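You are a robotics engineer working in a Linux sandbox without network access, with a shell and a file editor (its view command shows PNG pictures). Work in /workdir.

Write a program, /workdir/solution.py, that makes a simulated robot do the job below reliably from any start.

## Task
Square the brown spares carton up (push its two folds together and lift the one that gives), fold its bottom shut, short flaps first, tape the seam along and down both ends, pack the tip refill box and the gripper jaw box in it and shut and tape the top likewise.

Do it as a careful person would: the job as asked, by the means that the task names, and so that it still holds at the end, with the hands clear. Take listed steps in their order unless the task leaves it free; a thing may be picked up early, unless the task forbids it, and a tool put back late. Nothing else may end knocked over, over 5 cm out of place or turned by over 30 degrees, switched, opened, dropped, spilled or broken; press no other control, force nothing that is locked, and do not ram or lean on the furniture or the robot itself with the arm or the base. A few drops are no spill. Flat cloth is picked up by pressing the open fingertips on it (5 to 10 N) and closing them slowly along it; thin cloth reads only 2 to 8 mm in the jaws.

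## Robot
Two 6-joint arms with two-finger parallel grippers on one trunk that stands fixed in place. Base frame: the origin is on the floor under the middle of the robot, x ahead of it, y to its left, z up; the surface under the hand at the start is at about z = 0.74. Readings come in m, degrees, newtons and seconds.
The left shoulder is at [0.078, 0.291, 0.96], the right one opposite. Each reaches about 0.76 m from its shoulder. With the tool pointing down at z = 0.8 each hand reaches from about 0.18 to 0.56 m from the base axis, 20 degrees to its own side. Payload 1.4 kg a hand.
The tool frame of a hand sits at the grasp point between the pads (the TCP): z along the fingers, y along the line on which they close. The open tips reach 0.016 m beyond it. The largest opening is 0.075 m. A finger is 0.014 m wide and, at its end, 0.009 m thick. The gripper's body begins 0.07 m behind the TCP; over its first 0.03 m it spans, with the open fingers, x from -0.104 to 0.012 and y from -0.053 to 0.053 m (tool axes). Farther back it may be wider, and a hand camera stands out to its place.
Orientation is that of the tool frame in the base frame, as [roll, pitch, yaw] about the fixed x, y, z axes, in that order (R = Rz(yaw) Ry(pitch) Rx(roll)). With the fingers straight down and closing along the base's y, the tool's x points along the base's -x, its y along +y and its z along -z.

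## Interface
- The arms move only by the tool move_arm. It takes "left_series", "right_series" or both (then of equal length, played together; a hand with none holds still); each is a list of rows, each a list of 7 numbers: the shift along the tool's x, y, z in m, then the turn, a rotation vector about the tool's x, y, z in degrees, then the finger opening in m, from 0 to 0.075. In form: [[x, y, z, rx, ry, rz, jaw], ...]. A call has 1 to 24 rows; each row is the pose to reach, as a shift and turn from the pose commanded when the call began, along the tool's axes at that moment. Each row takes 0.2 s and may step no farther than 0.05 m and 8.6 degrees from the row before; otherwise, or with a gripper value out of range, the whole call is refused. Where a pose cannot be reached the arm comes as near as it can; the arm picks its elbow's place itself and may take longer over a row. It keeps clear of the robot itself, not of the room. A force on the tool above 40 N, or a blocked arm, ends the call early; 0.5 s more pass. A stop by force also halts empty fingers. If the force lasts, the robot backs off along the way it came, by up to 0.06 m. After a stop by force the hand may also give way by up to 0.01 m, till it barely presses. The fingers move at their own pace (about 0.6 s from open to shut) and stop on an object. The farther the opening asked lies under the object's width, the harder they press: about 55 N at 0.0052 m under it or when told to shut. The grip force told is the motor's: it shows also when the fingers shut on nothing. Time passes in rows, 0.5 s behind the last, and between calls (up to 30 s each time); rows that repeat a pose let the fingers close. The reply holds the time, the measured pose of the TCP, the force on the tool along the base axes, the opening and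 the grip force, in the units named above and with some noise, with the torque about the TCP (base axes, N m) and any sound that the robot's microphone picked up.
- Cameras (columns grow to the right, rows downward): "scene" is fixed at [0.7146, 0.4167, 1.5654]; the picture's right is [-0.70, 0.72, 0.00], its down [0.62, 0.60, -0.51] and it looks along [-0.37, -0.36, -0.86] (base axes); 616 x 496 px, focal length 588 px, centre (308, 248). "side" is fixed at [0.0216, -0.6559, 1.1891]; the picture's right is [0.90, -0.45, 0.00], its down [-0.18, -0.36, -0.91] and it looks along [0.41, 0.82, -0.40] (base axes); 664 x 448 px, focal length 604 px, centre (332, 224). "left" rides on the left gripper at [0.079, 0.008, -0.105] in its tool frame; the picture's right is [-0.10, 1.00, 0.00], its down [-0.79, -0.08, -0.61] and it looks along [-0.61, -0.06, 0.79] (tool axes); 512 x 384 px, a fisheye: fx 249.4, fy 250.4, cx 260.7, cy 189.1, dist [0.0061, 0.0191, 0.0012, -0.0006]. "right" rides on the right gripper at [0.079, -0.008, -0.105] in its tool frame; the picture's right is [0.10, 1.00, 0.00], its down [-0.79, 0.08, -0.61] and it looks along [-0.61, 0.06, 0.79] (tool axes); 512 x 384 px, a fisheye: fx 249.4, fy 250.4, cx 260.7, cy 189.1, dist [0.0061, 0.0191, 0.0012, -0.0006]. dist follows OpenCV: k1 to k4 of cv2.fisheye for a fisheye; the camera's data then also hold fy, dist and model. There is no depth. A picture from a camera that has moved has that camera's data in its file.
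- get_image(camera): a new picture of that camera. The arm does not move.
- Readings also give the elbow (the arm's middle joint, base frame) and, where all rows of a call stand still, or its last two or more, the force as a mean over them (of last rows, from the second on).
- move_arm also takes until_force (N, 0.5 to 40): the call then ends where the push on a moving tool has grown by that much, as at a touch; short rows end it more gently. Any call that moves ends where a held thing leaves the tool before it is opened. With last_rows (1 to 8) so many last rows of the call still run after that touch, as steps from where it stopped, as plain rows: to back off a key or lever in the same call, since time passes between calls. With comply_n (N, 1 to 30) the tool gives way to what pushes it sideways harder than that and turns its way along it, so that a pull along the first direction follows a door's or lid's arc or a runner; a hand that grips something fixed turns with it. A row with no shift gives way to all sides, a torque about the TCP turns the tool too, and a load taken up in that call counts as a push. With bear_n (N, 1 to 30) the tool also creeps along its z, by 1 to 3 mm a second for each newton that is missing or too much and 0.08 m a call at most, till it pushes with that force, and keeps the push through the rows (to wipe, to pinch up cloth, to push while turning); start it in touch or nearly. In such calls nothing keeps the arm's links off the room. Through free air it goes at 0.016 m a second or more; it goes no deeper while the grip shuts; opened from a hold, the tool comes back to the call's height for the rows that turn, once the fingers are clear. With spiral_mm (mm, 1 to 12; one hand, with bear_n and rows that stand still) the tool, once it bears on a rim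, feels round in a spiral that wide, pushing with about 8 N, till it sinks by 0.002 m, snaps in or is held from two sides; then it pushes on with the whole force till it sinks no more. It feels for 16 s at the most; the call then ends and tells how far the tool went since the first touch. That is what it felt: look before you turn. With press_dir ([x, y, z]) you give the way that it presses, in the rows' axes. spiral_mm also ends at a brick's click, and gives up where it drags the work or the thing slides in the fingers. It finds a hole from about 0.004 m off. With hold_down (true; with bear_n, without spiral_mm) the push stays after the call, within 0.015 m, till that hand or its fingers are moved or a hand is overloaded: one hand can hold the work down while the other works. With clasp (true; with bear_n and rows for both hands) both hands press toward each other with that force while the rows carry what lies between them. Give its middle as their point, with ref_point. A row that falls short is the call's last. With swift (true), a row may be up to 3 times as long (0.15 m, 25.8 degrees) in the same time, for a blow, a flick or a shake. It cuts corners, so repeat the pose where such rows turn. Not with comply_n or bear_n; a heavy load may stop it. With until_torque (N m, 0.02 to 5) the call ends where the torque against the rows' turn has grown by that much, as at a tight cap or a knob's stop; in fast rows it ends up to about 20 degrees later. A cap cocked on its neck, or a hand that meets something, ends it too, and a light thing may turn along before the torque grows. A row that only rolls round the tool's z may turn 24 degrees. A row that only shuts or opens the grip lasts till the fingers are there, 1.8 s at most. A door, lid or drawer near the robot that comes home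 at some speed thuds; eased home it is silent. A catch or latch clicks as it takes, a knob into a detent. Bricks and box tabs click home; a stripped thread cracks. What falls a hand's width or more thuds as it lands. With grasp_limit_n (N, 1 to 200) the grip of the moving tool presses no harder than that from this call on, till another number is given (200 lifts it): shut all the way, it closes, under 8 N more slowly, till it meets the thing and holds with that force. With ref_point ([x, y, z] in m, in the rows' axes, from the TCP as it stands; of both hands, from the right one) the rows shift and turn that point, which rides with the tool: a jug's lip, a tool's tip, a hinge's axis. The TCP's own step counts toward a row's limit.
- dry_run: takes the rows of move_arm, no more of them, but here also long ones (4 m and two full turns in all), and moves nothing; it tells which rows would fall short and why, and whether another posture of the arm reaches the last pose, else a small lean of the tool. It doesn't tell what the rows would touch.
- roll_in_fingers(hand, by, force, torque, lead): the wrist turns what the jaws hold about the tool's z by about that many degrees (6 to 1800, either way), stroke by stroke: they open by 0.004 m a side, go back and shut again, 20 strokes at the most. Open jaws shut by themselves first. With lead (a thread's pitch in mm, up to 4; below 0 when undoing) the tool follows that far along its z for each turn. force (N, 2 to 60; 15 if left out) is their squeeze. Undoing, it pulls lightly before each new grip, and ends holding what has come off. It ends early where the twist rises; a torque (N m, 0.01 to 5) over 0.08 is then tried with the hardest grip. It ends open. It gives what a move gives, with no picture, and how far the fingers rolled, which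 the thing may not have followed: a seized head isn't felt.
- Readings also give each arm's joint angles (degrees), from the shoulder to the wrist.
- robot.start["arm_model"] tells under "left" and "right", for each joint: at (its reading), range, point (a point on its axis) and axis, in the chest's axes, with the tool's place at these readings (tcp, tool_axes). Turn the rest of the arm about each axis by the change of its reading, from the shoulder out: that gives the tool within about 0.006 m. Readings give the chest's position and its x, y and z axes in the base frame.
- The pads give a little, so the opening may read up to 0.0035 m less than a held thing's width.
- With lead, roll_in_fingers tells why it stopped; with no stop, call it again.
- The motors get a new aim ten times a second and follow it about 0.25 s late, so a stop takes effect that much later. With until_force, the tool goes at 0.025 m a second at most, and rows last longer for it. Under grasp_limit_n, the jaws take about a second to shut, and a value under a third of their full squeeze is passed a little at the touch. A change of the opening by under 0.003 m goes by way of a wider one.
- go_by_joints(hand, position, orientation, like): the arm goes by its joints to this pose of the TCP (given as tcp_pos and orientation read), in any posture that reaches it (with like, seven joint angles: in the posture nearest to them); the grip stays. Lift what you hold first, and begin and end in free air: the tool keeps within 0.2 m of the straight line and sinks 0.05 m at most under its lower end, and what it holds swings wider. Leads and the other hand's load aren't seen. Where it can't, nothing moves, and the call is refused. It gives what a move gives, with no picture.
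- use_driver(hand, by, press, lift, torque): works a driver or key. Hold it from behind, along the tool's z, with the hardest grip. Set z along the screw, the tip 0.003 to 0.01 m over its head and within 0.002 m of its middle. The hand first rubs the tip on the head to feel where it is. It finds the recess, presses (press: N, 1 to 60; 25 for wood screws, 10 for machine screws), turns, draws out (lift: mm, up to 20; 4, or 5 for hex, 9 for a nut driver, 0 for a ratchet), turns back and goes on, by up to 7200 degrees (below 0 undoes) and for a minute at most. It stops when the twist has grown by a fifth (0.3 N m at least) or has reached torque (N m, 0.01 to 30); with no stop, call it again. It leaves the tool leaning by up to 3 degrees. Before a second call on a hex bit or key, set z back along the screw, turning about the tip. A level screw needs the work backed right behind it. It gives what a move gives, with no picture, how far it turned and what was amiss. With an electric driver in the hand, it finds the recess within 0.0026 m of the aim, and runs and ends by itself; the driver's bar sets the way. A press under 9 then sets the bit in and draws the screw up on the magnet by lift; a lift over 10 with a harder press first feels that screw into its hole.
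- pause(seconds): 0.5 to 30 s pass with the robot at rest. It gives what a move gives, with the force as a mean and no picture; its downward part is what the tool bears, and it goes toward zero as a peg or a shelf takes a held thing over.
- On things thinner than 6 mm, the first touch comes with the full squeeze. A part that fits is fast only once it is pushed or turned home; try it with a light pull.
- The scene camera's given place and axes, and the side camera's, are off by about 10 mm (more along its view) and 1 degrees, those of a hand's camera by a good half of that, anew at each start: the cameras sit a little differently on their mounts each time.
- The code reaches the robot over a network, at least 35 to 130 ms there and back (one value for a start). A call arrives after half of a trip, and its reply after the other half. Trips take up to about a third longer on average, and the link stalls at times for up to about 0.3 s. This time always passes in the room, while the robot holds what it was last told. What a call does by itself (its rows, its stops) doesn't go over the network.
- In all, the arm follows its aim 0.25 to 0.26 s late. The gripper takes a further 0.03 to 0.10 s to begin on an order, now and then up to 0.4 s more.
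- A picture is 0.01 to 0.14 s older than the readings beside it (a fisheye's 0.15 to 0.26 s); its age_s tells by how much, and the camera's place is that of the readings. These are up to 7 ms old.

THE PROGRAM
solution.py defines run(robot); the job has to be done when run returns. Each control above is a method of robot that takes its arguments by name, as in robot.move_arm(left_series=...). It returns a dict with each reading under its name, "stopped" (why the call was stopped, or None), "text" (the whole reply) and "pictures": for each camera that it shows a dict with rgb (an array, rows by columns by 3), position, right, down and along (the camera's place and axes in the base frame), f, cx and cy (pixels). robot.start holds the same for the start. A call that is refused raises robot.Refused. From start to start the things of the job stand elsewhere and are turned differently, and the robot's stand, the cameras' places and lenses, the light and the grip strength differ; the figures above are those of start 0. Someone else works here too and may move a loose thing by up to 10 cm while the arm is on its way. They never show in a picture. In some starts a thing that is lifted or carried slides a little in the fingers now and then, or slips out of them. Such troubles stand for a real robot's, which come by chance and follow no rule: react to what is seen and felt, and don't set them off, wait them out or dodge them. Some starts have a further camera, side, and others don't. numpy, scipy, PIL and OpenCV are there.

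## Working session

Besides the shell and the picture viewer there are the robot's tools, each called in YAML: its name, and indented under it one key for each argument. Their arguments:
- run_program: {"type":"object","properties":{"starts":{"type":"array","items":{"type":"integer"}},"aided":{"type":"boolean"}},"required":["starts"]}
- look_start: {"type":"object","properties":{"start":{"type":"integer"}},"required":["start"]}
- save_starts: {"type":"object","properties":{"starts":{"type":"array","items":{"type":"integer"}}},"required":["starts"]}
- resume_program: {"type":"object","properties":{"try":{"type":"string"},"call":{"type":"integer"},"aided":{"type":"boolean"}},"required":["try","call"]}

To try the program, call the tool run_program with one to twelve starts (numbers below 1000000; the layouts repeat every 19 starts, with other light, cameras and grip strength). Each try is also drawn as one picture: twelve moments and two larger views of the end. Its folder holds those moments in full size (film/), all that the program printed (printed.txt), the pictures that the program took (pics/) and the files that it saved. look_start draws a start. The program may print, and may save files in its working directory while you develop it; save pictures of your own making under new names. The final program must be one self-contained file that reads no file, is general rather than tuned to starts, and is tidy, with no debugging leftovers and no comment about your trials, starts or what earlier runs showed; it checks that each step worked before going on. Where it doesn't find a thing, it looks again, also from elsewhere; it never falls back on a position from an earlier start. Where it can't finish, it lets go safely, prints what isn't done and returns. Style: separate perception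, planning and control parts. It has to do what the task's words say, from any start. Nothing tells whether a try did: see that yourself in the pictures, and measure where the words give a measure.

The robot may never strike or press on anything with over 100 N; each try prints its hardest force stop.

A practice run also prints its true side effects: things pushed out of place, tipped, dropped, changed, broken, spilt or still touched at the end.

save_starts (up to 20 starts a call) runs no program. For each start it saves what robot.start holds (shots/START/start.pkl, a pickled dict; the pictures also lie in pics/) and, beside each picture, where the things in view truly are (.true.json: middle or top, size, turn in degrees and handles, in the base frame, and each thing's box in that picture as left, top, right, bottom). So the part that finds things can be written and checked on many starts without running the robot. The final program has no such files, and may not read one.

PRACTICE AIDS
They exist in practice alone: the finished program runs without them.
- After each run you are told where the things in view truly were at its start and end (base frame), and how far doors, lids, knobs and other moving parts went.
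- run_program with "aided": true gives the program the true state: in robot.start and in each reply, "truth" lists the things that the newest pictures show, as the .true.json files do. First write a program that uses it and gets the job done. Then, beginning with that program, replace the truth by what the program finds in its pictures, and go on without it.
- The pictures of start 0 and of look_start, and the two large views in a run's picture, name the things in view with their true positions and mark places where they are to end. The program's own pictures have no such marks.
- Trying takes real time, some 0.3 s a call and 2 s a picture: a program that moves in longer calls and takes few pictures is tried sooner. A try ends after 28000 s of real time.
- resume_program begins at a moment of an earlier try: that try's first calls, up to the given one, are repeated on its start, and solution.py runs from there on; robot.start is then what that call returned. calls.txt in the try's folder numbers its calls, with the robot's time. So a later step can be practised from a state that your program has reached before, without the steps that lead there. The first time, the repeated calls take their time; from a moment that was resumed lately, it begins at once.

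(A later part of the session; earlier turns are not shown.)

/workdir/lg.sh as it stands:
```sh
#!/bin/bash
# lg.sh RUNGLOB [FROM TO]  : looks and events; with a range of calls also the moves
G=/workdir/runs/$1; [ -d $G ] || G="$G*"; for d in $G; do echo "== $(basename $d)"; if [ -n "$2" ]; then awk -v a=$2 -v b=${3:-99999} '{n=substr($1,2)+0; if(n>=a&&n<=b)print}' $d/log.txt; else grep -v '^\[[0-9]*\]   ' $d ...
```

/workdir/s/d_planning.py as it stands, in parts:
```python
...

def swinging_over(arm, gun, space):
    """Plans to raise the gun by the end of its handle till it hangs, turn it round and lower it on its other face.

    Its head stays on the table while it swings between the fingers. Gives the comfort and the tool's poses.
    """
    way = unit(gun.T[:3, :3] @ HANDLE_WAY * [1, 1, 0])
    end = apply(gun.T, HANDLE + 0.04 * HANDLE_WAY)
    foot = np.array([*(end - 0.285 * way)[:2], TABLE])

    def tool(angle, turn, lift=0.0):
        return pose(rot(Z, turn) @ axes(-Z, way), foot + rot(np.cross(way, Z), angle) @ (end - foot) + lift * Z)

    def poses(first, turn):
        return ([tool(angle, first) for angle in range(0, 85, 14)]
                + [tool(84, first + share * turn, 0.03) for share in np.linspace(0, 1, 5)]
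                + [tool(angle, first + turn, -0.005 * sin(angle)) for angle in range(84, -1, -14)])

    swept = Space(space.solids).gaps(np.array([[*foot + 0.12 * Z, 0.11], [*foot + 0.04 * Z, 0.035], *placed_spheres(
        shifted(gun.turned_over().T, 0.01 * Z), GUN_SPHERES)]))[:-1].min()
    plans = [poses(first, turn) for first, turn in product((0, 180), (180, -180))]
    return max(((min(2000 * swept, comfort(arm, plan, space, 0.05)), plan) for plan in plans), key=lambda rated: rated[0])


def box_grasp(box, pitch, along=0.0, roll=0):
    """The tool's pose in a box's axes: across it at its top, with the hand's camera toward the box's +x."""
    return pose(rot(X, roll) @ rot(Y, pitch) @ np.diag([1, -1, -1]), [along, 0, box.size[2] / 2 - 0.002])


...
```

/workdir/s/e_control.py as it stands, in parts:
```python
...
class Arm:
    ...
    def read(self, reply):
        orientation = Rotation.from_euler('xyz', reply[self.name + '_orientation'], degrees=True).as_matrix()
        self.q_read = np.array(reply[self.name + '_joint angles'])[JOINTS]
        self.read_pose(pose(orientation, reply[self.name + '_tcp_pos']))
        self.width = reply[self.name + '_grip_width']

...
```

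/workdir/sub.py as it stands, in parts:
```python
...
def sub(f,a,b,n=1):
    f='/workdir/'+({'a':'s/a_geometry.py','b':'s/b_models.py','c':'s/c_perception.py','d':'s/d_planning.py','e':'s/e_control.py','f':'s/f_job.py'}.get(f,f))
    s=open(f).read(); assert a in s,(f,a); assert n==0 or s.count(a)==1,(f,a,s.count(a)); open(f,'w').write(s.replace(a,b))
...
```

```bash
cd /workdir; cat s/e_control.py; cat dev.py; cat t/env.py; cat build.sh
```

```text
# ======================================================================================================
# Control
# ======================================================================================================

STIFFNESS = np.array([75.0, 85, 80, 10, 12, 10])            # N m for each radian
FRICTION = np.array([0.35, 1.1, 1.0, 1.35, 1.15, 1.35])     # how far each joint trails its command
BACKLASH = np.array([0.15, 0, 0, 0.5, 0.35, 0.65])          # how far each joint trails its reading
SETTLED = np.array([0.17, 0.2, 0.2, 0.4, 0.4, 0.9])
ROW_TIME, ROW_SHIFT, ROW_TURN, ROWS = 0.2, 0.047, 8.2, 24

Load = namedtuple('Load', 'name grasp grip origin')


class Interrupted(Exception):
    """A motion was stopped, or something isn't as expected; the step may be tried again."""


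class Arm:
    """What is known of one arm. Commands lead the aim by what the soft joints lose to friction and load."""

    def __init__(self, name, start):
        self.name = name
        self.kinematics = Kinematics(start['arm_model'][name], np.array(start['chest position']))
        self.offsets, self.load = np.zeros(6), None
        self.read(start)
        self.jaw = JAW_OPEN
        self.forget_command()

    def read(self, reply):
        orientation = Rotation.from_euler('xyz', reply[self.name + '_orientation'], degrees=True).as_matrix()
        self.q_read = np.array(reply[self.name + '_joint angles'])[JOINTS]
        self.read_pose(pose(orientation, reply[self.name + '_tcp_pos']))
        self.width = reply[self.name + '_grip_width']

    def read_pose(self, T):
        self.reading, self.q_read = T, self.kinematics.inverse(T, self.q_read, 3)[0]

    @property
    def q(self):
        return self.q_read + self.offsets - BACKLASH * self.ways

    @property
    def T(self):
        return self.kinematics.forward(self.q)

    def forget_command(self):
        """After a stop the robot's commanded pose is the one that it reads."""
        self.ways, self.wrench, self.trim = np.zeros((3, 6))
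        self.commanded, self.aim, self.q_aim = self.reading, self.T, self.q

    def set_offsets(self, offsets):
        self.q_aim, self.offsets = self.q_aim + offsets - self.offsets, offsets
        self.aim = self.kinematics.forward(self.q_aim)

    def spheres(self, q, whole=False):
        """The arm's spheres in a posture, with those of what it holds."""
        spheres = self.kinematics.spheres(q, self.jaw)[:None if whole else -UPPER_ARM]
        if self.load is None:
            return spheres
        return np.vstack([spheres, placed_spheres(self.kinematics.forward(q) @ inv(self.load.grasp), self.load.grip.spheres)])

    def command_for(self, T, wrench):
        """Takes a new aim and gives the pose to command for it."""
        q = self.kinematics.inverse(T, self.q_aim)[0]
        self.ways = np.clip(self.ways + (q - self.q_aim) / 0.4, -1, 1)
        self.q_aim, self.aim, self.wrench = q, T, wrench
        if self.load is not None:
            lever = apply(T @ inv(self.load.grasp), self.load.grip.balance) - T[:3, 3]
            wrench = wrench + np.r_[Z, np.cross(lever, Z)] * self.load.grip.weight
        lead = np.degrees(self.kinematics.jacobian(q)[1].T @ wrench / STIFFNESS) + (FRICTION + BACKLASH) * self.ways
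        q = q - self.offsets + lead + self.trim
        return self.kinematics.forward(np.clip(q, self.kinematics.low + 2, self.kinematics.high - 2))

    def nudge(self):
        """The pose to command so that the joints make up what they miss; one that turns back is led gently."""
        miss = self.q_aim - self.q
        way = np.where(abs(miss) > SETTLED, np.sign(miss), 0)
        self.trim = np.where(way * self.ways > 0.9, self.trim + 0.8 * miss, np.where(way, -0.45 * FRICTION * way, self.trim))
        self.ways = np.where(way, way, self.ways)
        return self.command_for(self.aim, self.wrench)

    def error(self):
        """How far the fingertips are from their aim."""
        return apply(self.T, 0.014 * Z) - apply(self.aim, 0.014 * Z)


class Rig:
    """Moves both arms through aims."""

    def __init__(self, robot):
        self.robot, self.sounds, self.adrift, self.chance = robot, '', set(), np.random.default_rng(0)
        self.arms = {hand: Arm(hand, robot.start) for hand in HANDS}

    def _take(self, reply):
        self.sounds += str(reply.get('heard', ''))
        for arm in self.arms.values():
            arm.read(reply)

    def heard(self):
        """The sounds since this was last asked."""
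        sounds, self.sounds = self.sounds, ''
        return sounds

    def move(self, left=None, right=None, speed=0.15, turn=None, rows=1, hold=0, by_joints=False, **options):
        """Takes each hand through its poses or aims in step with the other; every leg lasts so many rows or more."""
        paths = {hand: [aim if isinstance(aim, Aim) else Aim(aim) for aim in (path if isinstance(path, list) else [path])]
                 for hand, path in zip(HANDS, (left, right)) if path is not None}
        turn = turn or np.clip(40 * speed, 2, 6)
        plan = {hand: [] for hand in paths}
        for i in range(max(map(len, paths.values()))):
            legs = {hand: self._leg(self.arms[hand], path[min(i, len(path) - 1)], by_joints) for hand, path in paths.items()}
            count = max(rows, *(int(np.ceil(max(shift / speed / ROW_TIME, bend / turn, change / 4) - 0.01))
                                for _, shift, bend, change in legs.values()))
            for hand, (along, *_) in legs.items():
                arm = self.arms[hand]
                plan[hand] += [(arm.command_for(*along(k / count)), arm.jaw) for k in range(1, count + 1)]
        self._play({hand: steps + steps[-1:] * hold for hand, steps in plan.items()}, **options)

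    def move_both(self, pairs, **options):
        self.move(*map(list, zip(*pairs)), **options)

    @staticmethod
    def _leg(arm, aim, by_joints):
        """A function that gives pose and wrench along the way to an aim; its length, its turn and its change of force."""
        start, first, q = arm.aim, arm.wrench, arm.q_aim
        end = start if aim.T is None else aim.T
        last = np.r_[aim.force, np.cross(end[:3, :3] @ aim.at, aim.force)]
        shift, bend = apart(start, end)
        swing = arm.kinematics.solve(end, q)[0] - q if by_joints else np.zeros(6)
        if aim.jaw is not None:
            arm.jaw = aim.jaw
        if shift > 0.004 or bend > 2:
            arm.trim = np.zeros(6)

        def along(share):
            T = arm.kinematics.forward(q + swing * share) if by_joints and share < 1 else between(start, end, share)
            return T, first + (last - first) * share

        return along, shift, max(bend, abs(swing).max()), length((last - first)[:3])

    def _play(self, plan, **options):
        rows, before = {hand: [] for hand in plan}, {hand: self.arms[hand].commanded for hand in plan}
        for steps in zip(*plan.values()):
            spans = [apart(before[hand], T) for hand, (T, _) in zip(plan, steps)]
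            count = int(max(max(shift / ROW_SHIFT, bend / ROW_TURN) for shift, bend in spans)) + 1
            for hand, (T, jaw) in zip(plan, steps):
                rows[hand] += [(between(before[hand], T, k / count), jaw) for k in range(1, count + 1)]
                before[hand] = T
        for first in range(0, max(map(len, rows.values())), ROWS):
            series = {}
            for hand in rows:
                arm, part = self.arms[hand], rows[hand][first:first + ROWS]
                series[hand + '_series'] = [[*untwist(inv(arm.commanded) @ T).tolist(), float(np.clip(jaw, 0, JAW_OPEN))]
                                            for T, jaw in part]
                arm.commanded = part[-1][0]
            reply = self.robot.move_arm(**series, **options)
            self._take(reply)
            if reply['stopped']:
                self._restart(HANDS, 'now the measured one' not in reply['stopped'])
                raise Interrupted(reply['stopped'])
            if 'out of reach' in reply['text']:
                miss = max(length(self.arms[hand].error()) for hand in plan)
                self._restart(plan, True)
                if miss > 0.015:
                    raise Interrupted('a pose was out of reach')
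                return

    def _restart(self, hands, in_doubt):
        """After a call that ended early, goes on from where the hands are; that is only roughly what is commanded."""
        for hand in hands:
            self.arms[hand].forget_command()
            self.adrift.add(hand)
        if in_doubt:
            self.anchor()

    def anchor(self):
        """Where a commanded pose is in doubt, commands the hand's aim outright."""
        for arm in map(self.arms.get, sorted(self.adrift)):
            T = arm.command_for(arm.aim, arm.wrench)
            orientation = Rotation.from_matrix(T[:3, :3]).as_euler('xyz', degrees=True)
            try:
                self._take(self.robot.go_by_joints(hand=arm.name, position=T[:3, 3].tolist(),
                                                   orientation=orientation.tolist(),
                                                   like=np.insert(arm.q_read, 2, 0).tolist()))
            except self.robot.Refused:
                continue
            arm.commanded = T
            self.adrift.remove(arm.name)

    def settle(self, *hands):
        """Nudges free hands till they are within 2 mm of their aims."""
        for _ in range(3):
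            plan = {arm.name: [(arm.nudge(), arm.jaw)] for arm in map(self.arms.get, hands) if length(arm.error()) > 0.002}
            if plan:
                self._play(plan)

    def travel(self, space, left=None, right=None):
        """Takes the hands to their aims through free air, one after the other."""
        goals = {hand: aim if isinstance(aim, Aim) else Aim(aim) for hand, aim in zip(HANDS, (left, right))
                 if aim is not None}
        goals = {hand: aim for hand, aim in goals.items() if aim.jaw is not None or not np.allclose(aim.T, self.arms[hand].aim)}
        self.anchor()
        while goals:
            routes = {}
            for hand, aim in goals.items():
                arm = self.arms[hand]
                arm.jaw = arm.jaw if aim.jaw is None else aim.jaw
                routes[hand] = route(arm, self.arms[OTHER[hand]], aim.T, space, self.chance)
                if routes[hand][0] <= 0:
                    break
            hand = min(routes, key=lambda name: routes[name][0])
            del goals[hand]
            self.move(**{hand: routes[hand][1]}, speed=0.15 if self.arms[hand].load else 0.2, by_joints=True,
                      hold=int(not goals))
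        self.adrift.update(hand for hand, aim in zip(HANDS, (left, right))
                           if aim is not None and length(self.arms[hand].error()) > 0.016)
        self.anchor()

    def pause(self, seconds):
        self._take(self.robot.pause(seconds=seconds))


# ---- DEV ----
import pickle, sys, time, glob, os, re
np.set_printoptions(precision=1, suppress=True, linewidth=200)
LOG = open('log.txt', 'w')
def where():
    f, out = sys._getframe(1), []
    while f:
        if isinstance(f.f_locals.get('self'), Workplace) and f.f_code.co_name not in ('attempt', '<lambda>', 'find_', '<listcomp>'):
            out.append(f'{f.f_code.co_name}:{f.f_lineno - JOB0}')
        f = f.f_back
    return '<'.join(out[:2])
def log(*a, loud=False):
    print(f'[{SPY.n}]', *a, file=LOG, flush=True)
    if loud: print(f'[{SPY.n}]', *a)
def mm(v): return np.round(1000 * np.asarray(v)).astype(int)
class Spy:
    def __init__(s, robot):
        s.robot, s.start, s.Refused, s.n, s.t, s.truth, s.job, s.looks = robot, robot.start, robot.Refused, 0, robot.start['t'], {}, None, 0
        s.last, s.moved = robot.start, 0
    def __getattr__(s, name):
        def call(**kw):
            s.n += 1
            r = getattr(s.robot, name)(**kw); s.t = r.get('t', s.t)
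            for t in r.get('truth', ()): s.truth[t['name'].replace('brown spares carton', 'c').strip()] = dict(t, n=s.n)
            if name != 'get_image': s.last = r; s.moved = s.n
            return r
        return call
def true_thing(thing):
    t = {k: v for k, v in SPY.truth.items() if v['n'] >= SPY.moved}
    if thing.name == CARTON:
        best = None
        if thing.angles['wall'] < 5 and 'c' in t: return thing.laid(level(t['c']['centre'], wrapped(t['c']['yaw'] + 90, 180) - 90), 2)
        for flip in (0, 1):
            nm = lambda w: FACING[w] if flip else w
            ends = dict(zip(ENDS, ('top', 'bottom') if flip else ('bottom', 'top'))); A = {}
            for w in ('left', 'right', 'back'):
                if f'c {w} wall' in t: A['wall'] = t[f'c {w} wall']['now'] if (w != 'back') != flip else 180 - t[f'c {w} wall']['now']
            names = []
            for w in ('front', 'back', 'left', 'right'):
                names.append('c' if nm(w) == 'front' else f'c {nm(w)} wall')
                for e in ENDS:
                    names.append(f'c {nm(w)} {ends[e]} flap')
                    if names[-1] in t: A[e, w] = t[names[-1]]['now']
            c = thing.at(np.eye(4), False, A); pairs = [(T[:3, 3], t[n]['centre']) for (_, T), n in zip(c.solids(), names) if n in t]
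            if len(pairs) < 4: return None
            P, Q = map(np.array, zip(*pairs)); R = Rotation.align_vectors(Q - Q.mean(0), P - P.mean(0))[0].as_matrix()
            c = c.at(pose(R, Q.mean(0) - R @ P.mean(0)))
            if best is None or apart(c.T, thing.T)[1] < apart(best.T, thing.T)[1]: best = c
        return best
    g = t.get('blue tape gun' if thing.name == GUN else thing.name)
    if g is None: return None
    if thing.name == GUN:
        a = thing.T[:3, :3] @ [-0.03, 0.09, 0]; b = np.array(g['handles'][0]) - g['centre']
        R = Rotation.align_vectors([unit(b)], [unit(a)])[0].as_matrix() @ thing.T[:3, :3]
        return thing.at(pose(R, np.array(g['centre']) - R @ [0.031, 0.147, 0]), False)
    if thing.name == LEAFLET: return thing.at(level(g['centre'], g['yaw']))
    return thing.at(level(g['centre'], yaw_of(thing.T) + wrapped(g['yaw'] - yaw_of(thing.T), 180)), False)
def tell(t):
    s = f'{mm(t.T[:3, 3])} y{yaw_of(t.T):.0f}'
    if t.name == CARTON:
        s += f" up{t.T[2, 2]:.1f} w{t.angles['wall']:.0f} " + ' '.join(','.join(f'{t.angles[e, w]:.0f}' for w in WALLS) for e in ENDS)
    return s
class Keeper(pickle.Pickler):
    def persistent_id(s, o):
        if o is SPY: return 'SPY'
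        if isinstance(o, type) and globals().get(o.__name__) is o and o.__module__ == Job.__module__: return o.__name__
class Loader(pickle.Unpickler):
    def persistent_load(s, n): return globals()[n]
def keep(name, o):
    with open(name, 'wb') as f: Keeper(f).dump(o)
_init = Picture.__init__
def init(self, *a): _init(self, *a); self.args = a
Picture.__init__ = init
_locate = locate
def locate(pictures, guesses, others, *a):
    t0 = time.process_time(); thing, verdict = _locate(pictures, guesses, others, *a); t0 = time.process_time() - t0
    true = true_thing(thing); r = LASTFIT.get(id(thing)); SPY.looks += 1; LASTFIT.clear()
    keep(f'look{SPY.looks:03d}.pkl', dict(pictures=[p.args for p in pictures], guesses=guesses, others=others, more=a, thing=thing, true=true, where=where(), truth=SPY.truth))
    s = f'L{SPY.looks} {where()} {thing.name} {verdict} ' + (f'{r.found[0]:.0f}/{r.expected[0]:.0f} s{min(99, 1000 * r.scatter):.1f} ' if r else '') + f'{t0:.0f}s {tell(thing)}'
    if true:
        true = true.at(getattr(SPY.job, 'bias', np.eye(4)) @ true.T, False)
        s += f' err {mm((thing.T - true.T)[:3, 3])} {apart(thing.T, true.T)[1]:.1f}' + (' true' + tell(true).split(' up')[1][4:] if thing.name == CARTON and true.angles['wall'] > 5 else '')
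    log(s); return thing, verdict
LASTFIT = {}; _fit = fit
def fit(*a, **k):
    r = _fit(*a, **k); LASTFIT[id(r.things[0])] = r; return r
_calibrate = calibrate
def calibrate(kin, mounts, sightings, carton):
    r = _calibrate(kin, mounts, sightings, carton); true = true_thing(r[2]); keep('calib.pkl', (mounts, sightings, carton, true))
    if true: SPY.job.bias = r[2].T @ inv(true.T)
    log('calib', ''.join(s.camera[0].upper() if s.q is None else s.camera[0] for s in sightings), *r[0].values(), *[untwist(inv(mounts[k]) @ r[1][k]) * [1e3, 1e3, 1e3, 1, 1, 1] for k in mounts], 'err', true and mm((r[2].T - true.T)[:3, 3]))
    return r
MOVES = []
_play = Rig._play
def play(self, plan, **k):
    try: _play(self, plan, **k)
    finally:
        x = [l for l in SPY.last['text'].split('\n') if not l.startswith(('left_', 'right_', 'chest', 't:', 'left joints', 'right joints', 'stop'))]
        log(' ', where(), *[f"{h[0]} e{mm(a.error())} w{1000 * a.width:.0f} F{np.round(SPY.last[h + '_ft_force']).astype(int)}" for h in plan for a in [self.arms[h]]], *x, truth_now())
        w = where().split(':')[0]
        MOVES.extend(dict(n=SPY.n, h=h, w=where(), q=a.q, aim=a.q_aim, ways=a.ways, trim=a.trim, wrench=a.wrench, load=a.load and a.load.name, F=SPY.last[h + '_ft_force'], rows=len(plan[h])) for h in plan for a in [self.arms[h]])
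        if w in globals().get('WATCH', {}):
            for cam in WATCH[w]:
                try: cv2.imwrite(f'w{SPY.n:04d}_{cam}.jpg', SPY.robot.get_image(camera=cam)['pictures'][cam]['rgb'][..., ::-1]); SPY.n += 1
                except Exception: pass
def truth_now():
    if CARTON not in SPY.job.things: return ''
    t = true_thing(SPY.job.things[CARTON].at(resting=False, angles={'wall': max(6, SPY.job.things[CARTON].angles['wall'])}))
    if t is None: return ''
    T = getattr(SPY.job, 'bias', np.eye(4)) @ t.T
    s = f"| {mm(T[:3, 3])} y{yaw_of(T):.0f} r{np.degrees(np.arctan2(T[2, 1], T[2, 2])):.0f} p{np.degrees(np.arcsin(T[2, 0])):.0f} w{t.angles['wall']:.0f} " + ','.join(f"{t.angles['upper', w]:.0f}" for w in WALLS)
    same, SPY.told = s == SPY.__dict__.get('told', ''), s
    return '' if same else s
Rig._play = play
_route = route
def route(*a, **k):
    r = _route(*a, **k)
    if r[0] > 0.005: log('route lack', a[0].name, mm(r[0]), where())
    return r
_Int = Interrupted.__init__
def Int(self, *a):
    _Int(self, *a); log('INTERRUPTED', where(), str(a[0])[:110], loud=True); SPY.ints = SPY.__dict__.get('ints', 0) + 1
    if SPY.ints > globals().get('INTS', 3): raise SystemExit
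Interrupted.__init__ = Int
_find = Workplace.find
def find_(self, *a, **k):
    r = _find(self, *a, **k); keep(f'state{SPY.n:04d}.pkl', (SPY.t, SPY.step, self)); return r
Workplace.find = find_
_attempt = Workplace.attempt
def attempt(self, step, *a):
    SPY.step += 1; SPY.job = self
    if SPY.step < SPY.first: return
    log('STEP', self.steps()[SPY.step][0], f'{SPY.t:.0f}s cpu {time.process_time():.0f}'); keep(f'state{SPY.n:04d}.pkl', (SPY.t, SPY.step, self))
    if SPY.step > globals().get('LAST', 99): raise SystemExit
    return _attempt(self, step, *a)
Workplace.attempt = attempt
_run, _Job = run, Job
def run(robot):
    global SPY
    SPY = Spy(robot); SPY.step, SPY.first = -1, 0
    if robot.start['t'] > 0:
        SPY.start = dict(robot.start)
        _, SPY.first, job = Loader(open(glob.glob(f'/workdir/runs/{RESUME[0]}*/state{RESUME[1]:04d}.pkl')[0], 'rb')).load(); SPY.n = RESUME[1]
        for arm in job.arms.values(): arm.read(robot.start)
        Job.__init__ = lambda self, robot: (self.__dict__.update(job.__dict__), globals().get('on_resume', lambda j: 0)(self))[0]
    try: _run(SPY)
    except SystemExit: pass
    keep('moves.pkl', MOVES)
    log('END', f'{SPY.t:.0f}s cpu {time.process_time():.0f}', loud=True)
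_seen_grasp = seen_grasp
def seen_grasp(picture, mount, thing, grasp):
    g = _seen_grasp(picture, mount, thing, grasp); r = list(LASTFIT.values())[-1]; SPY.looks += 1
    keep(f'look{SPY.looks:03d}.pkl', dict(pictures=[picture.args], mount=mount, thing=thing, grasp=grasp, g=g))
    log(f'L{SPY.looks}', where(), f'grasp {r.found[0]:.0f}/{r.expected[0]:.0f}', untwist(inv(g) @ grasp) * [1e3, 1e3, 1e3, 1, 1, 1]); return g
_taped_shares = taped_shares
def taped_shares(pictures, carton, others):
    r = _taped_shares(pictures, carton, others); log('tape', (100 * r).round(), loud=True); return r
_shows_inside = shows_inside
def shows_inside(picture, carton, box):
    r = _shows_inside(picture, carton, box); t = SPY.truth.get(box.name); c = true_thing(carton)
    log('inside', r, t and c and (mm(apply(inv(floor_of(c)), t['centre'])), round(wrapped(t['yaw'] - yaw_of(c.T), 180)))); return r
import re,sys,glob,pickle,time,json,os; sys.path.insert(0,'/workdir')
for f in sorted(glob.glob('/workdir/s/[a-z]_*.py')): exec(compile(open(f).read(),f,'exec'))
from util import load,truth,sheet
from PIL import Image
np.set_printoptions(precision=1,suppress=True,linewidth=190)
S0=load(0); K={h:Kinematics(S0['arm_model'][h],np.array(S0['chest position'])) for h in HANDS}
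def robot_spheres(r): return np.vstack([K[h].spheres(np.array(r[h+'_joint angles'])[JOINTS],r[h+'_grip_width']) for h in HANDS])
def overlay(p,rgb,things,scale=1,all=False):
    im=cv2.resize(rgb,None,fx=scale,fy=scale,interpolation=cv2.INTER_CUBIC)
    for t in things:
        n,o,c=outline(p,t,[x for x in things if x is not t]); M=marks_of(t)
        if all:
            for q in p.project(M): cv2.circle(im,tuple(np.round((q+.5)*scale-.5).astype(int)),0,(0,255,255),-1)
        if len(n)<1: continue
        m,_=find_edges(p,M[n],o,c,3)
        for q,k in zip(p.project(M[n]),m): cv2.circle(im,tuple(np.round((q+.5)*scale-.5).astype(int)),1,(0,255,0) if abs(k)<1.5 else (255,0,0),-1)
    return im
def true_things(t):
    out={}
    if 'brown spares carton' in t:
        c=t['brown spares carton']; yaw=c['yaw']; yaw=wrapped(yaw+90,180)-90
        if 'brown spares carton right wall' in t: d=np.subtract(t['brown spares carton right wall']['centre'],c['centre']); yaw=np.degrees(np.arctan2(d[1],d[0]))
        out['carton']=Carton().at(level(c['centre'],yaw)@pose(p=[0.07,0,0])@LYING)
    for n,s,c in(('tip refill box',(0.135,0.052,0.042),'yellow'),('gripper jaw box',(0.125,0.05,0.036),'blue')):
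        if n in t: out[n]=Box(n,s,c).at(level(t[n]['centre'],t[n]['yaw']))
    if 'blue tape gun' in t: g=t['blue tape gun']; out['tape gun']=Gun().at(level(g['centre'],g['yaw']+82)@pose(p=[-0.031,-0.147,0]))
    if 'leaflet' in t: out['leaflet']=leaflet().at(level(t['leaflet']['centre'],t['leaflet']['yaw']))
    return out

G1=np.ones(3,np.float32)
def err(a,b): d=a.T[:3,3]-b.T[:3,3]; return f"{1000*d[0]:.0f},{1000*d[1]:.0f},{wrapped(yaw_of(a.T)-yaw_of(b.T),a.period):.0f}"
class Loader(pickle.Unpickler):
    def persistent_load(s,n): return globals().get(n)
def ld(run,name): return Loader(open(glob.glob(f'/workdir/runs/{run}*/{name}.pkl')[0],'rb')).load()
def look(run,n):
    D=ld(run,f'look{n:03d}'); D["P"]=[Picture(*a[:4],list(np.reshape(a[4],(-1,3))) if len(a)>4 else ()) for a in D["pictures"]]; return D
def mm(v): return np.round(1000*np.asarray(v)).astype(int)
def show(D,things=None,gain=1.3,crop=(100,400,100,500)):
    things=things or [D['thing']]; r=fit(D['P'],things[:1],[things[0].freedoms()],D['others']); ims=[]
    for p,T in zip(D['P'],r.cameras):
        p=copy.copy(p); p.T=T; im=overlay(p,np.clip(p.rgb*gain,0,255).astype(np.uint8),list(r.things)+things[1:]+list(D['others']))
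        if im.shape[0]>400: a,b,c,d=crop; im=cv2.resize(im[a:b,c:d],(512,384))
        ims.append(im)
    while len(ims)%3 and len(ims)>3: ims.append(ims[0]*0)
    Image.fromarray(np.vstack([np.hstack(ims[i:i+3]) for i in range(0,len(ims),3)])).save('/workdir/tmp/a.png'); return r
#!/bin/bash
# ./build.sh [dev files...] -> solution.py
cd /workdir; cat s/[a-z]_*.py "$@" > solution.py
if [ -n "$1" ]; then echo "JOB0 = $(cat s/[a-e]_*.py | wc -l)" >> solution.py; fi
```

```bash
cd /workdir; sed -n 290,350p s/f_job.py; sed -n '/^def locate/,/^def seen_grasp/p' s/c_perception.py; grep -n "^def \|^class " s/c_perception.py
```

```text
        """Sets aside what lies where the hands and the carton will pass."""
        taken = [(WORK_AREA, 0), (footprint(self.carton, self.carton.laid(FLAT_PLACE, 2)), 0.03)]
        for name in (REFILLS, JAWS, GUN):
            if any(clearance(footprint(self.things[name]), polygon) < gap - 0.012 for polygon, gap in taken):
                self.shift(name, taken)

    def square_up(self):
        self.make_room()
        for _ in range(3):
            if self.carton.angles['wall'] < 10 and not near(self.carton.footing(), FLAT_PLACE, 0.018, 5):
                self.drag()
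        if self.carton.angles['wall'] < 70:
            self.push_folds()
        if self.carton.angles['wall'] < 70:
            raise Interrupted('the carton did not open')

    def drag(self):
        """Slides the flat carton to where both hands reach its folds."""
        start, rig = self.carton.footing(), self.rig
        across = max((0, -0.03, 0.03, -0.06, -0.09), key=lambda across: min(15, *(
            comfort(self.arms[hand], [dragging(footing, 0.03, 0, across)[k].T for footing in (start, FLAT_PLACE)], Space([]))
            for k, hand in enumerate(HANDS))))
        self.approach(*dragging(start, 0.04, 0, across))
        self.expect(self.carton.laid(FLAT_PLACE, 2))
        rig.move_both([dragging(start, 0.012, press, across) for press in (0, 6)], speed=0.05)
        straight = pose(start[:3, :3], (start + FLAT_PLACE)[:3, 3] / 2)
        goal = shifted(FLAT_PLACE, 0.012 * unit((FLAT_PLACE - start)[:3, 3]))
        rig.move_both([dragging(footing, 0.012, 6, across) for footing in (straight, goal)], speed=0.05)
        rig.move_both([dragging(goal, height, 0, across) for height in (0.012, 0.06)], speed=0.08)
        self.find(CARTON)

    def push_folds(self):
        """Pushes the two folds together, lifts the right one, and takes it past square so that it springs back square.

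        The fingers lean so that, resting on the table, their inner edges meet the folds at their hinges.
        """
        footing, wall, rig = self.carton.footing(), self.carton.angles['wall'], self.rig
        u, (left_tilt, right_tilt) = footing[:3, 0], ((12, 30), (10, 33), (11, 31))[self.pushes % 3]
        fold = {'left': np.array([-LONG / 2, 0.004]), 'right': np.array([LONG / 2, 0.004]) + WIDE * np.array(
            [cos(wall), sin(wall)])}

        def left(along=0.0, height=0.0, force=NONE, tilt=left_tilt):
            height += 2 * FINGER_THICK * (sin(tilt) - sin(left_tilt))
            return Aim(edge_on(footing, 'left', *(fold['left'] + (along, height)), tilt), force, 0)

        def right(along=0.0, height=0.0, force=NONE):
            return Aim(edge_on(footing, 'right', *(fold['right'] + (along, height)), right_tilt), force, 0)

        def corner(angle, push, press):
            along = fold['left'][0] + LONG + WIDE * cos(angle)
            return Aim(edge_on(footing, 'right', along, 0.003 + WIDE * sin(angle), 29), -push * u - press * Z)

        def reached(axis, tilt=left_tilt):
            return [apply(arm.T - aim.T, FINGER_END * Z) @ axis for arm, aim in zip(self.arms.values(), (left(tilt=tilt), right()))]

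        def note(index, axis, tilt=left_tilt):
            for hand, step in zip(HANDS, reached(axis, tilt)):
                fold[hand][index] += step

        self.approach(left(-0.02, 0.03, tilt=37 * (wall > 10)), right(0.014, 0.03))
        self.expect(*(self.carton.laid(footing, angle) for angle in (85, 60, 40, 20, 2)))
def locate(pictures, guesses, others, region=None, turn=180):
    """Finds a thing in the pictures, at one of the guessed poses or else anywhere in a region.

    Gives the thing as it fits best and a verdict: 'seen', 'hidden' if the pictures can't tell, or 'lost';
    or, with the verdict 'glimpsed', a place in the region that deserves a better look.
    """
    def merit(result):
        """Of fits that look alike, the first is preferred, and then the nearest to a guess of the same posture."""
        T = result.things[0].T
        way = min(length((T - guess.T)[:3, 3]) + length((T - guess.T)[2, :3]) for guess in guesses)
        return 2 * result.found[0] - result.expected[0] - 100 * min(way, 0.5) + 15 * (result is results[0])

    def share(result):
        return result.found[0] / max(result.expected[0], 1)

    def try_out(places):
        results.extend(fit(pictures, [place], [place.freedoms()], others) for place in places)

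    def in_doubt():
        best = max(results, key=merit)
        return region is not None and (share(best) < 0.75 or best.found[0] < 25)

    results = []
    try_out(guesses)
    if in_doubt():
        for guess in guesses:
            yaws = np.arange(-min(turn, guess.period / 2), min(turn, guess.period / 2), 6.0)
            try_out(search(pictures, guess, others, region, yaws))
    if in_doubt() and isinstance(guesses[0], Gun) and len(guesses) > 1:
        try_out(search_postures(pictures, guesses[0], others))
        try_out(max(results, key=merit).things)
    best = max(results, key=merit)
    sharp = best.scatter < max(0.009, 2 * min(picture.slack[0] for picture in pictures))
    if best.found[0] >= 25 and share(best) >= best.things[0].plainness and sharp:
        if isinstance(best.things[0], Carton):
            return with_short_flaps(list(map(Picture.seen_from, pictures, best.cameras)), best.things[0], guesses, others), 'seen'
        return best.things[0], 'seen'
    if region is not None and best.found[0] >= 15 and share(best) > 0.4:
        return best.things[0], 'glimpsed'
    return guesses[0], 'lost' if results[0].expected[0] >= 25 and share(results[0]) < guesses[0].plainness else 'hidden'


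def seen_grasp(picture, mount, thing, grasp):
22:def sample(image, pixels):
27:def nearest_solid(solids, origin, rays):
31:def nearest_sphere(spheres, origin, rays):
38:def camera_pose(data):
42:class Picture:
125:def marks_of(thing):
130:def blends(colour, background):
135:def outline(picture, thing, others):
165:def find_edges(picture, points, outward, colours, window):
196:def camera_effects(picture, points, worth):
202:def robust_step(effects, misses, scales, state):
215:def fit(pictures, things, freedoms, others=(), reach=0.025):
262:def filling(solids):
274:def depth_of(picture, solids):
279:def search(pictures, thing, others, region, yaws, count=3):
310:def colour_votes(pictures, colour, spots, others):
321:def search_postures(pictures, thing, others, count=5):
363:def cover(picture, carton, others):
369:def with_short_flaps(pictures, carton, guesses, others):
378:def locate(pictures, guesses, others, region=None, turn=180):
420:def seen_grasp(picture, mount, thing, grasp):
428:def in_view(picture, points, solids):
433:def taped_shares(pictures, carton, others):
456:def shows_inside(picture, carton, box):
468:def sight(picture, carton, camera, q=None):
482:def sight_fingers(picture, hand):
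502:def calibrate(kinematics, mounts, sightings, carton):
542:class Cameras:
```

```bash
cd /workdir; cp -r s s_bak13; sed -n 283,292p s/f_job.py; python3 - <<'E'
from sub import *
import re
src=open('s/d_planning.py').read()
a=src.index('def swinging_over'); b=src.index('def box_grasp')
open('tmp/swinging_over.py','w').write(src[a:b])
open('s/d_planning.py','w').write(src[:a]+src[b:])
E
cat sub.py; sed -n 262,362p s/c_perception.py
```

```text
    def withdraw(self):
        self.rig.travel(self.space(), *map(at_rest, HANDS))

    # -------------------------------------------------------------------------------------- squaring up

    def make_room(self):
        """Sets aside what lies where the hands and the carton will pass."""
        taken = [(WORK_AREA, 0), (footprint(self.carton, self.carton.laid(FLAT_PLACE, 2)), 0.03)]
        for name in (REFILLS, JAWS, GUN):
import os
def sub(f,a,b,n=1):
    f='/workdir/'+({'a':'s/a_geometry.py','b':'s/b_models.py','c':'s/c_perception.py','d':'s/d_planning.py','e':'s/e_control.py','f':'s/f_job.py'}.get(f,f))
    s=open(f).read(); assert a in s,(f,a); assert n==0 or s.count(a)==1,(f,a,s.count(a)); open(f,'w').write(s.replace(a,b))
def cut(f,a,z,b):
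    "replace from the start of a up to (not including) z"
    f='/workdir/'+({'a':'s/a_geometry.py','b':'s/b_models.py','c':'s/c_perception.py','d':'s/d_planning.py','e':'s/e_control.py','f':'s/f_job.py'}.get(f,f))
    s=open(f).read(); assert s.count(a)==1,(f,a,s.count(a)); i=s.index(a); j=s.index(z,i+1) if z else len(s); open(f,'w').write(s[:i]+b+s[j:])
def filling(solids):
    """Points within those of some solids that have a colour, and their colours."""
    points, colours = [], []
    for solid, T in solids:
        if solid.colour:
            middle = solid.corners.mean(axis=0)
            for share, every in ((0.92, 3), (0.55, 6)):
                points.append(apply(T, middle + share * (solid.marks[::every] - middle)))
                colours += [solid.colour] * len(points[-1])
    return np.vstack(points), colours


def depth_of(picture, solids):
    """How far the rays of a picture's grid go before they meet one of some solids."""
    return nearest_solid(solids, picture.T[:3, 3], picture.rays(picture.grid.reshape(-1, 2))).reshape(picture.veil.shape)


def search(pictures, thing, others, region, yaws, count=3):
    """Tries a resting thing at all places of a region, turned by each yaw; gives where it covers its colours best."""
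    cell, border = 0.005, 64
    xs, ys = (np.arange(low - border * cell, high + border * cell, cell) for low, high in region)
    floor = np.stack(np.meshgrid(xs, ys, indexing='ij'), axis=-1).reshape(-1, 2)
    points, colours = filling(thing.solids())
    points = points - thing.T[:3, 3] * [1, 1, 0]
    storey = 0.01 if np.ptp(points[:, 2]) < 0.08 else 0.025
    layers = list(zip(colours, TABLE + storey * np.round((points[:, 2] - TABLE) / storey)))
    maps = {layer: np.zeros((len(xs), len(ys)), np.float32) for layer in layers}
    for picture in pictures:
        hidden = depth_of(picture, solids_of(others))
        veil = np.minimum(picture.veil, hidden)
        evidence = {colour: np.where(cv2.resize(hidden, picture.size) < 9, 0, 1).astype(np.float32)
                    * picture.evidence(colour) for colour in set(colours)}
        for (colour, height), layer in maps.items():
            spots = np.c_[floor, np.full(len(floor), height)]
            values = sample(evidence[colour], picture.project(spots).reshape(*layer.shape, 2))
            layer += values * picture.sees(spots, veil).reshape(layer.shape)
    scores = np.zeros((len(yaws), len(xs) - 2 * border, len(ys) - 2 * border), np.float32)
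    for score, yaw in zip(scores, yaws):
        for layer, (i, j) in zip(layers, border + np.round((points @ rot(Z, yaw).T)[:, :2] / cell).astype(int)):
            score += maps[layer][i:i + score.shape[0], j:j + score.shape[1]]
    places = []
    while len(places) < count and scores.max() > 0.15 * len(points):
        k, i, j = np.unravel_index(scores.argmax(), scores.shape)
        places.append(thing.at(pose(rot(Z, yaws[k]) @ thing.T[:3, :3], [xs[i + border], ys[j + border], 0])))
        scores[abs(wrapped(yaws - yaws[k], thing.period)) < 20, max(i - 5, 0):i + 6, max(j - 5, 0):j + 6] = 0
    return places


def colour_votes(pictures, colour, spots, others):
    """For each spot of a table, how many pictures show a colour there that no other thing explains, less those that don't."""
    around, votes = solids_of(others), np.zeros(spots.shape[:2])
    for picture in pictures:
        explained = depth_of(picture, [(solid, T) for solid, T in around if blends(colour, solid.colour)]) < 9
        shown = np.where(picture.evidence(colour) > 0, 1 - cv2.resize(np.float32(explained), picture.size), -1)
        seen = picture.sees(spots.reshape(-1, 3), np.minimum(picture.veil, depth_of(picture, around)))
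        votes += sample(shown, picture.project(spots.reshape(-1, 3)).reshape(*votes.shape, 2)) * seen.reshape(votes.shape)
    return votes


def search_postures(pictures, thing, others, count=5):
    """Tries a thing at random in any posture and at any height; gives the poses in which it covers its colours best.

    Each try begins with one of the thing's solids where its colour has the most votes. The best are bettered in small steps.
    """
    cell, chance = 0.007, np.random.default_rng(0)
    low, high = np.array(FALLING_ROOM).T
    shape = ((high - low) / cell).astype(int)
    spots = low + cell * (np.indices(shape).reshape(3, -1).T + 0.5)
    parts = [(solid, T) for solid, T in thing.parts() if solid.colour and solid.half.min() > 0.004]
    votes = [colour_votes(pictures, solid.colour, spots.reshape(shape[0], -1, 3), others).reshape(shape) for solid, _ in parts]
    pivot = np.mean([T[:3, 3] for _, T in parts], axis=0)
    fillings = [filling([part])[0] - pivot for part in parts]

    def merits_of(turns, places):
        merits = 0
        for vote, points in zip(votes, fillings):
            cells = (points @ turns.transpose(0, 2, 1) + places[:, None] - low) / cell - 0.5
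            merits += map_coordinates(vote, cells.T, order=0, cval=-len(pictures)).mean(axis=0)
        return merits

    tries = []
    for vote, (solid, T) in zip(votes, parts):
        seeds = np.argsort(-uniform_filter(vote, int(2 * solid.half.min() / cell)).ravel())[:int(np.prod(2 * solid.half / cell))]
        turns = Rotation.from_quat(chance.normal(size=(10000, 4))).as_matrix()
        places = spots[chance.choice(seeds, len(turns))] + turns @ (pivot - T[:3, 3])
        best = np.argsort(-merits_of(turns, places))[:50]
        tries.append((turns[best], places[best]))
    turns, places = map(np.concatenate, zip(*tries))
    for spread in np.geomspace(1, 0.1, 200):
        new_turns = Rotation.from_rotvec(0.3 * spread * chance.normal(size=places.shape)).as_matrix() @ turns
        new_places = places + 0.015 * spread * chance.normal(size=places.shape)
        better = merits_of(new_turns, new_places) > merits_of(turns, places)
        turns[better], places[better] = new_turns[better], new_places[better]
    found = []
    for k in np.argsort(-merits_of(turns, places)):
        aloft = thing.at(pose(turns[k], places[k]) @ pose(p=-pivot), resting=False)
        if len(found) < count and all(np.greater(apart(aloft.T, other.T), (0.05, 25)).any() for other in found):
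            found.append(aloft.at(resting=aloft.corners()[:, 2].min() < TABLE + 0.025))
    return found
```

```bash
cd /workdir; ls runs | tail -8; cat lgs.sh; C=170 ./lgs.sh 067_start34 240 330 | head -70
```

```text
067_start20
067_start21
067_start32
067_start33
067_start34
067_start35
067_start36
067_start37
#!/bin/bash
W=600 /workdir/lg.sh "$@" | sed 's/<[a-z_]*:[0-9]*//; s/hand out of reach, approached as far as the arm can: row [0-9, ]*(row/OOR(/g; s/the arm would meet the//g; s/; the commanded pose is now.*//; s/ 0,0,0,0 0,0,0,0//' | cut -c1-${C:-170}
== 067_start34
[240] view:58 l e[-1 -1 0] w65 F[0 -1 -1] 
[241] view:58 r e[-2 -2 1] w0 F[0 1 -1] 
[244] L23 find:69 carton seen 2s [430 -39 862] y-32 up1.0 w87 50,97,-1,97 0,0,0,0 err [5 -2 1] 0.7 truew87 52,95,0,95 1,0,2,0
[245] approach:272 l e[-6 1 -8] w0 F[2 1 0] 
[246] approach:272 r e[-3 -2 -4] w0 F[1 0 0] 
[247] approach:273 l e[-2 -3 -1] w0 F[0 0 -2] r e[-1 -1 -3] w0 F[-1 -1 0] 
[248] approach:273 l e[-2 1 -3] w0 F[-1 1 -1] r e[0 -1 -3] w0 F[-1 -1 0] 
[249] approach:273 l e[-1 1 0] w0 F[-1 1 -1] r e[0 2 1] w0 F[1 -1 -1] 
[254] L24 confirm:82 carton seen 1s [426 -38 862] y-33 up1.0 w87 52,97,-1,97 0,0,0,0 err [1 -1 1] 0.3 truew87 52,95,0,95 1,0,2,0
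[255] bend_back_flap:546 l e[0 2 -4] w0 F[3 0 1] r e[-1 -1 -3] w0 F[-1 -1 0] | [426 -36 861] y-33 r0 p0 w87 52,97,1,95
[256] bend_back_flap:547 l e[6 9 -4] w0 F[1 0 6] r e[0 0 -3] w0 F[-2 -1 0] | [428 -35 861] y-34 r-0 p0 w87 52,97,88,95
[258] bend_back_flap:550 l e[-1 1 -3] w0 F[-1 -1 -1] r e[0 1 0] w0 F[0 1 0] | [428 -34 861] y-34 r-0 p0 w87 51,97,51,95
[259] view:58 l e[-1 2 0] w0 F[1 -1 1] 
[260] view:58 r e[-1 -1 2] w0 F[-1 0 -1] 
[263] L25 find:69 carton seen 2s [434 -37 862] y-33 up1.0 w87 50,97,54,97 0,0,0,0 err [6 -3 1] 0.6 truew87 51,95,51,95 1,0,2,0
[264] go:142 l e[-3 0 -3] w0 F[0 0 0] | [429 -34 861] y-34 r-0 p0 w87 51,95,51,95
[265] go:142 r e[-4 0 -4] w49 F[1 1 1] 
[268] L26 confirm:82 tape gun seen 131/144 s2.9 0s [230 -586 769] y-1 err [0 -7 0] 0.5
[269] pick:151 r e[-8 0 -2] w49 F[1 1 1] 
[270] pick:154 r e[2 -1 -1] w49 F[0 1 -2] 
[271] pick:154 r e[2 0 1] w49 F[0 -1 -2] 
[272] pick:154 r e[-2 0 0] w49 F[-1 -1 1] 
[273] pick:155 r e[0 1 0] w22 F[-1 -1 0] 
[274] pick:160 r e[7 2 1] w22 F[0 1 -5] 
[275] go:142 r e[-2 1 0] w22 F[-3 0 -6] | [429 -34 861] y-34 r0 p0 w87 51,95,51,95
[276] tape:575 r e[-1 2 -2] w22 F[2 0 -3] 
[277] L27 measure_grasp:166 grasp 21/27 [2. -0.9 -1.7 -0. 2.1 -0.5]
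[278] approach:272 l e[0 1 -4] w69 F[2 -4 1] | [429 -35 860] y-34 r-0 p-0 w87 51,95,51,95
[279] approach:273 l e[0 -1 -2] w69 F[2 -1 1] r e[1 2 1] w22 F[-1 0 -4] 
[280] approach:273 r e[1 0 -2] w22 F[0 1 -4] 
[281] approach:273 r e[2 -1 -3] w22 F[-2 -1 -5] 
[284] L28 confirm:82 carton seen 1s [428 -34 862] y-34 up1.0 w87 51,97,49,97 0,0,0,0 err [0 0 1] 0.4 truew87 51,95,51,95 1,0,2,0
[285] tape:580 l e[-10 2 -4] w37 F[0 0 17] | [425 -37 861] y-33 r0 p0 w87 90,95,90,95
[288] L29 confirm:82 carton seen 1s [424 -36 862] y-33 up1.0 w87 90,97,90,97 0,0,0,0 err [-1 1 1] 0.3 truew87 90,95,90,95 1,0,1,0
[289] tape:585 r e[-2 1 -2] w22 F[1 0 -3] | [425 -37 861] y-33 r0 p-0 w87 90,95,90,95
[290] tape:586 r e[5 -2 -3] w22 F[6 -3 -5] heard: rip 
[291] tape:587 r e[6 -3 -3] w22 F[5 -4 -6] heard: rip 
[292] tape:590 r e[-4 1 -12] w22 F[3 0 3] heard: rip, rip | [425 -37 861] y-33 r0 p0 w87 90,95,90,95
[293] tape:593 l e[-9 1 -1] w37 F[-2 2 6] 
[294] tape:594 l e[0 1 -3] w37 F[2 -1 1] 
[295] tape:595 l e[-2 2 -1] w0 F[-3 1 -1] 
[297] tape:596 r e[-3 3 -5] w22 F[1 0 4] heard: rip, rip 
[298] tape:597 l e[-1 1 -1] w0 F[0 1 0] 
[299] tape:598 l e[1 4 -11] w0 F[1 -1 14] 
[300] tape:599 r e[5 -4 -4] w22 F[-3 4 -4] | [425 -37 861] y-33 r0 p-0 w87 90,95,90,95
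[301] tape:601 r e[4 -3 -6] w22 F[-5 2 -1] heard: rip, rip 
[302] tape:604 r e[2 -3 -2] w22 F[-2 2 -5] 
[303] tape:604 r e[2 -2 1] w22 F[-2 2 -5] heard: snap 
[304] tape:608 r e[0 -1 -7] w22 F[0 -2 -4] 
[305] tape:609 l e[0 4 -7] w0 F[1 -1 0] | [424 -38 861] y-33 r0 p-0 w87 90,95,90,95
[307] tape:610 l e[-5 2 0] w0 F[2 0 1] 
[308] tape:611 r e[3 -1 -3] w22 F[-1 0 -6] 
[309] go:142 r e[-3 3 -4] w22 F[1 0 -3] 
[310] put:181 r e[-4 2 -3] w22 F[-1 0 -2] 
[311] put:182 r e[-1 1 -3] w22 F[-1 0 -4] 
[312] put:182 r e[2 0 -1] w22 F[-1 0 -6] 
[313] put:183 r e[2 -3 1] w22 F[0 1 -2] 
[314] release:173 r e[0 -4 -1] w22 F[1 0 2] 
[315] release:174 r e[0 -4 -1] w47 F[0 0 1] 
[316] put:186 r e[4 -4 2] w47 F[0 -1 0] 
[319] L30 find:69 tape gun seen 124/148 s2.9 0s [258 -591 769] y-14 err [3 -7 0] 0.9
[320] view:58 l e[-2 2 -1] w0 F[1 -1 1] | [424 -38 861] y-33 r0 p0 w87 90,95,90,95
[321] view:58 r e[-3 0 -1] w47 F[-3 0 -2] 
[324] L31 find:69 carton seen 2s [427 -38 862] y-33 up1.0 w87 90,97,90,97 0,0,0,0 err [3 0 1] 0.3 truew87 90,95,90,95 2,0,-0,0
[324] tape [100. 100. 100.]
[324] STEP turn the carton over 584s cpu 106
[326] approach:272 l e[-1 -1 -6] w0 F[2 0 0] 
[327] approach:272 r e[-1 -2 -4] w0 F[1 -2 1] 
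[328] approach:273 l e[1 0 1] w0 F[2 -1 0] r e[0 0 -2] w0 F[1 1 0] 
```

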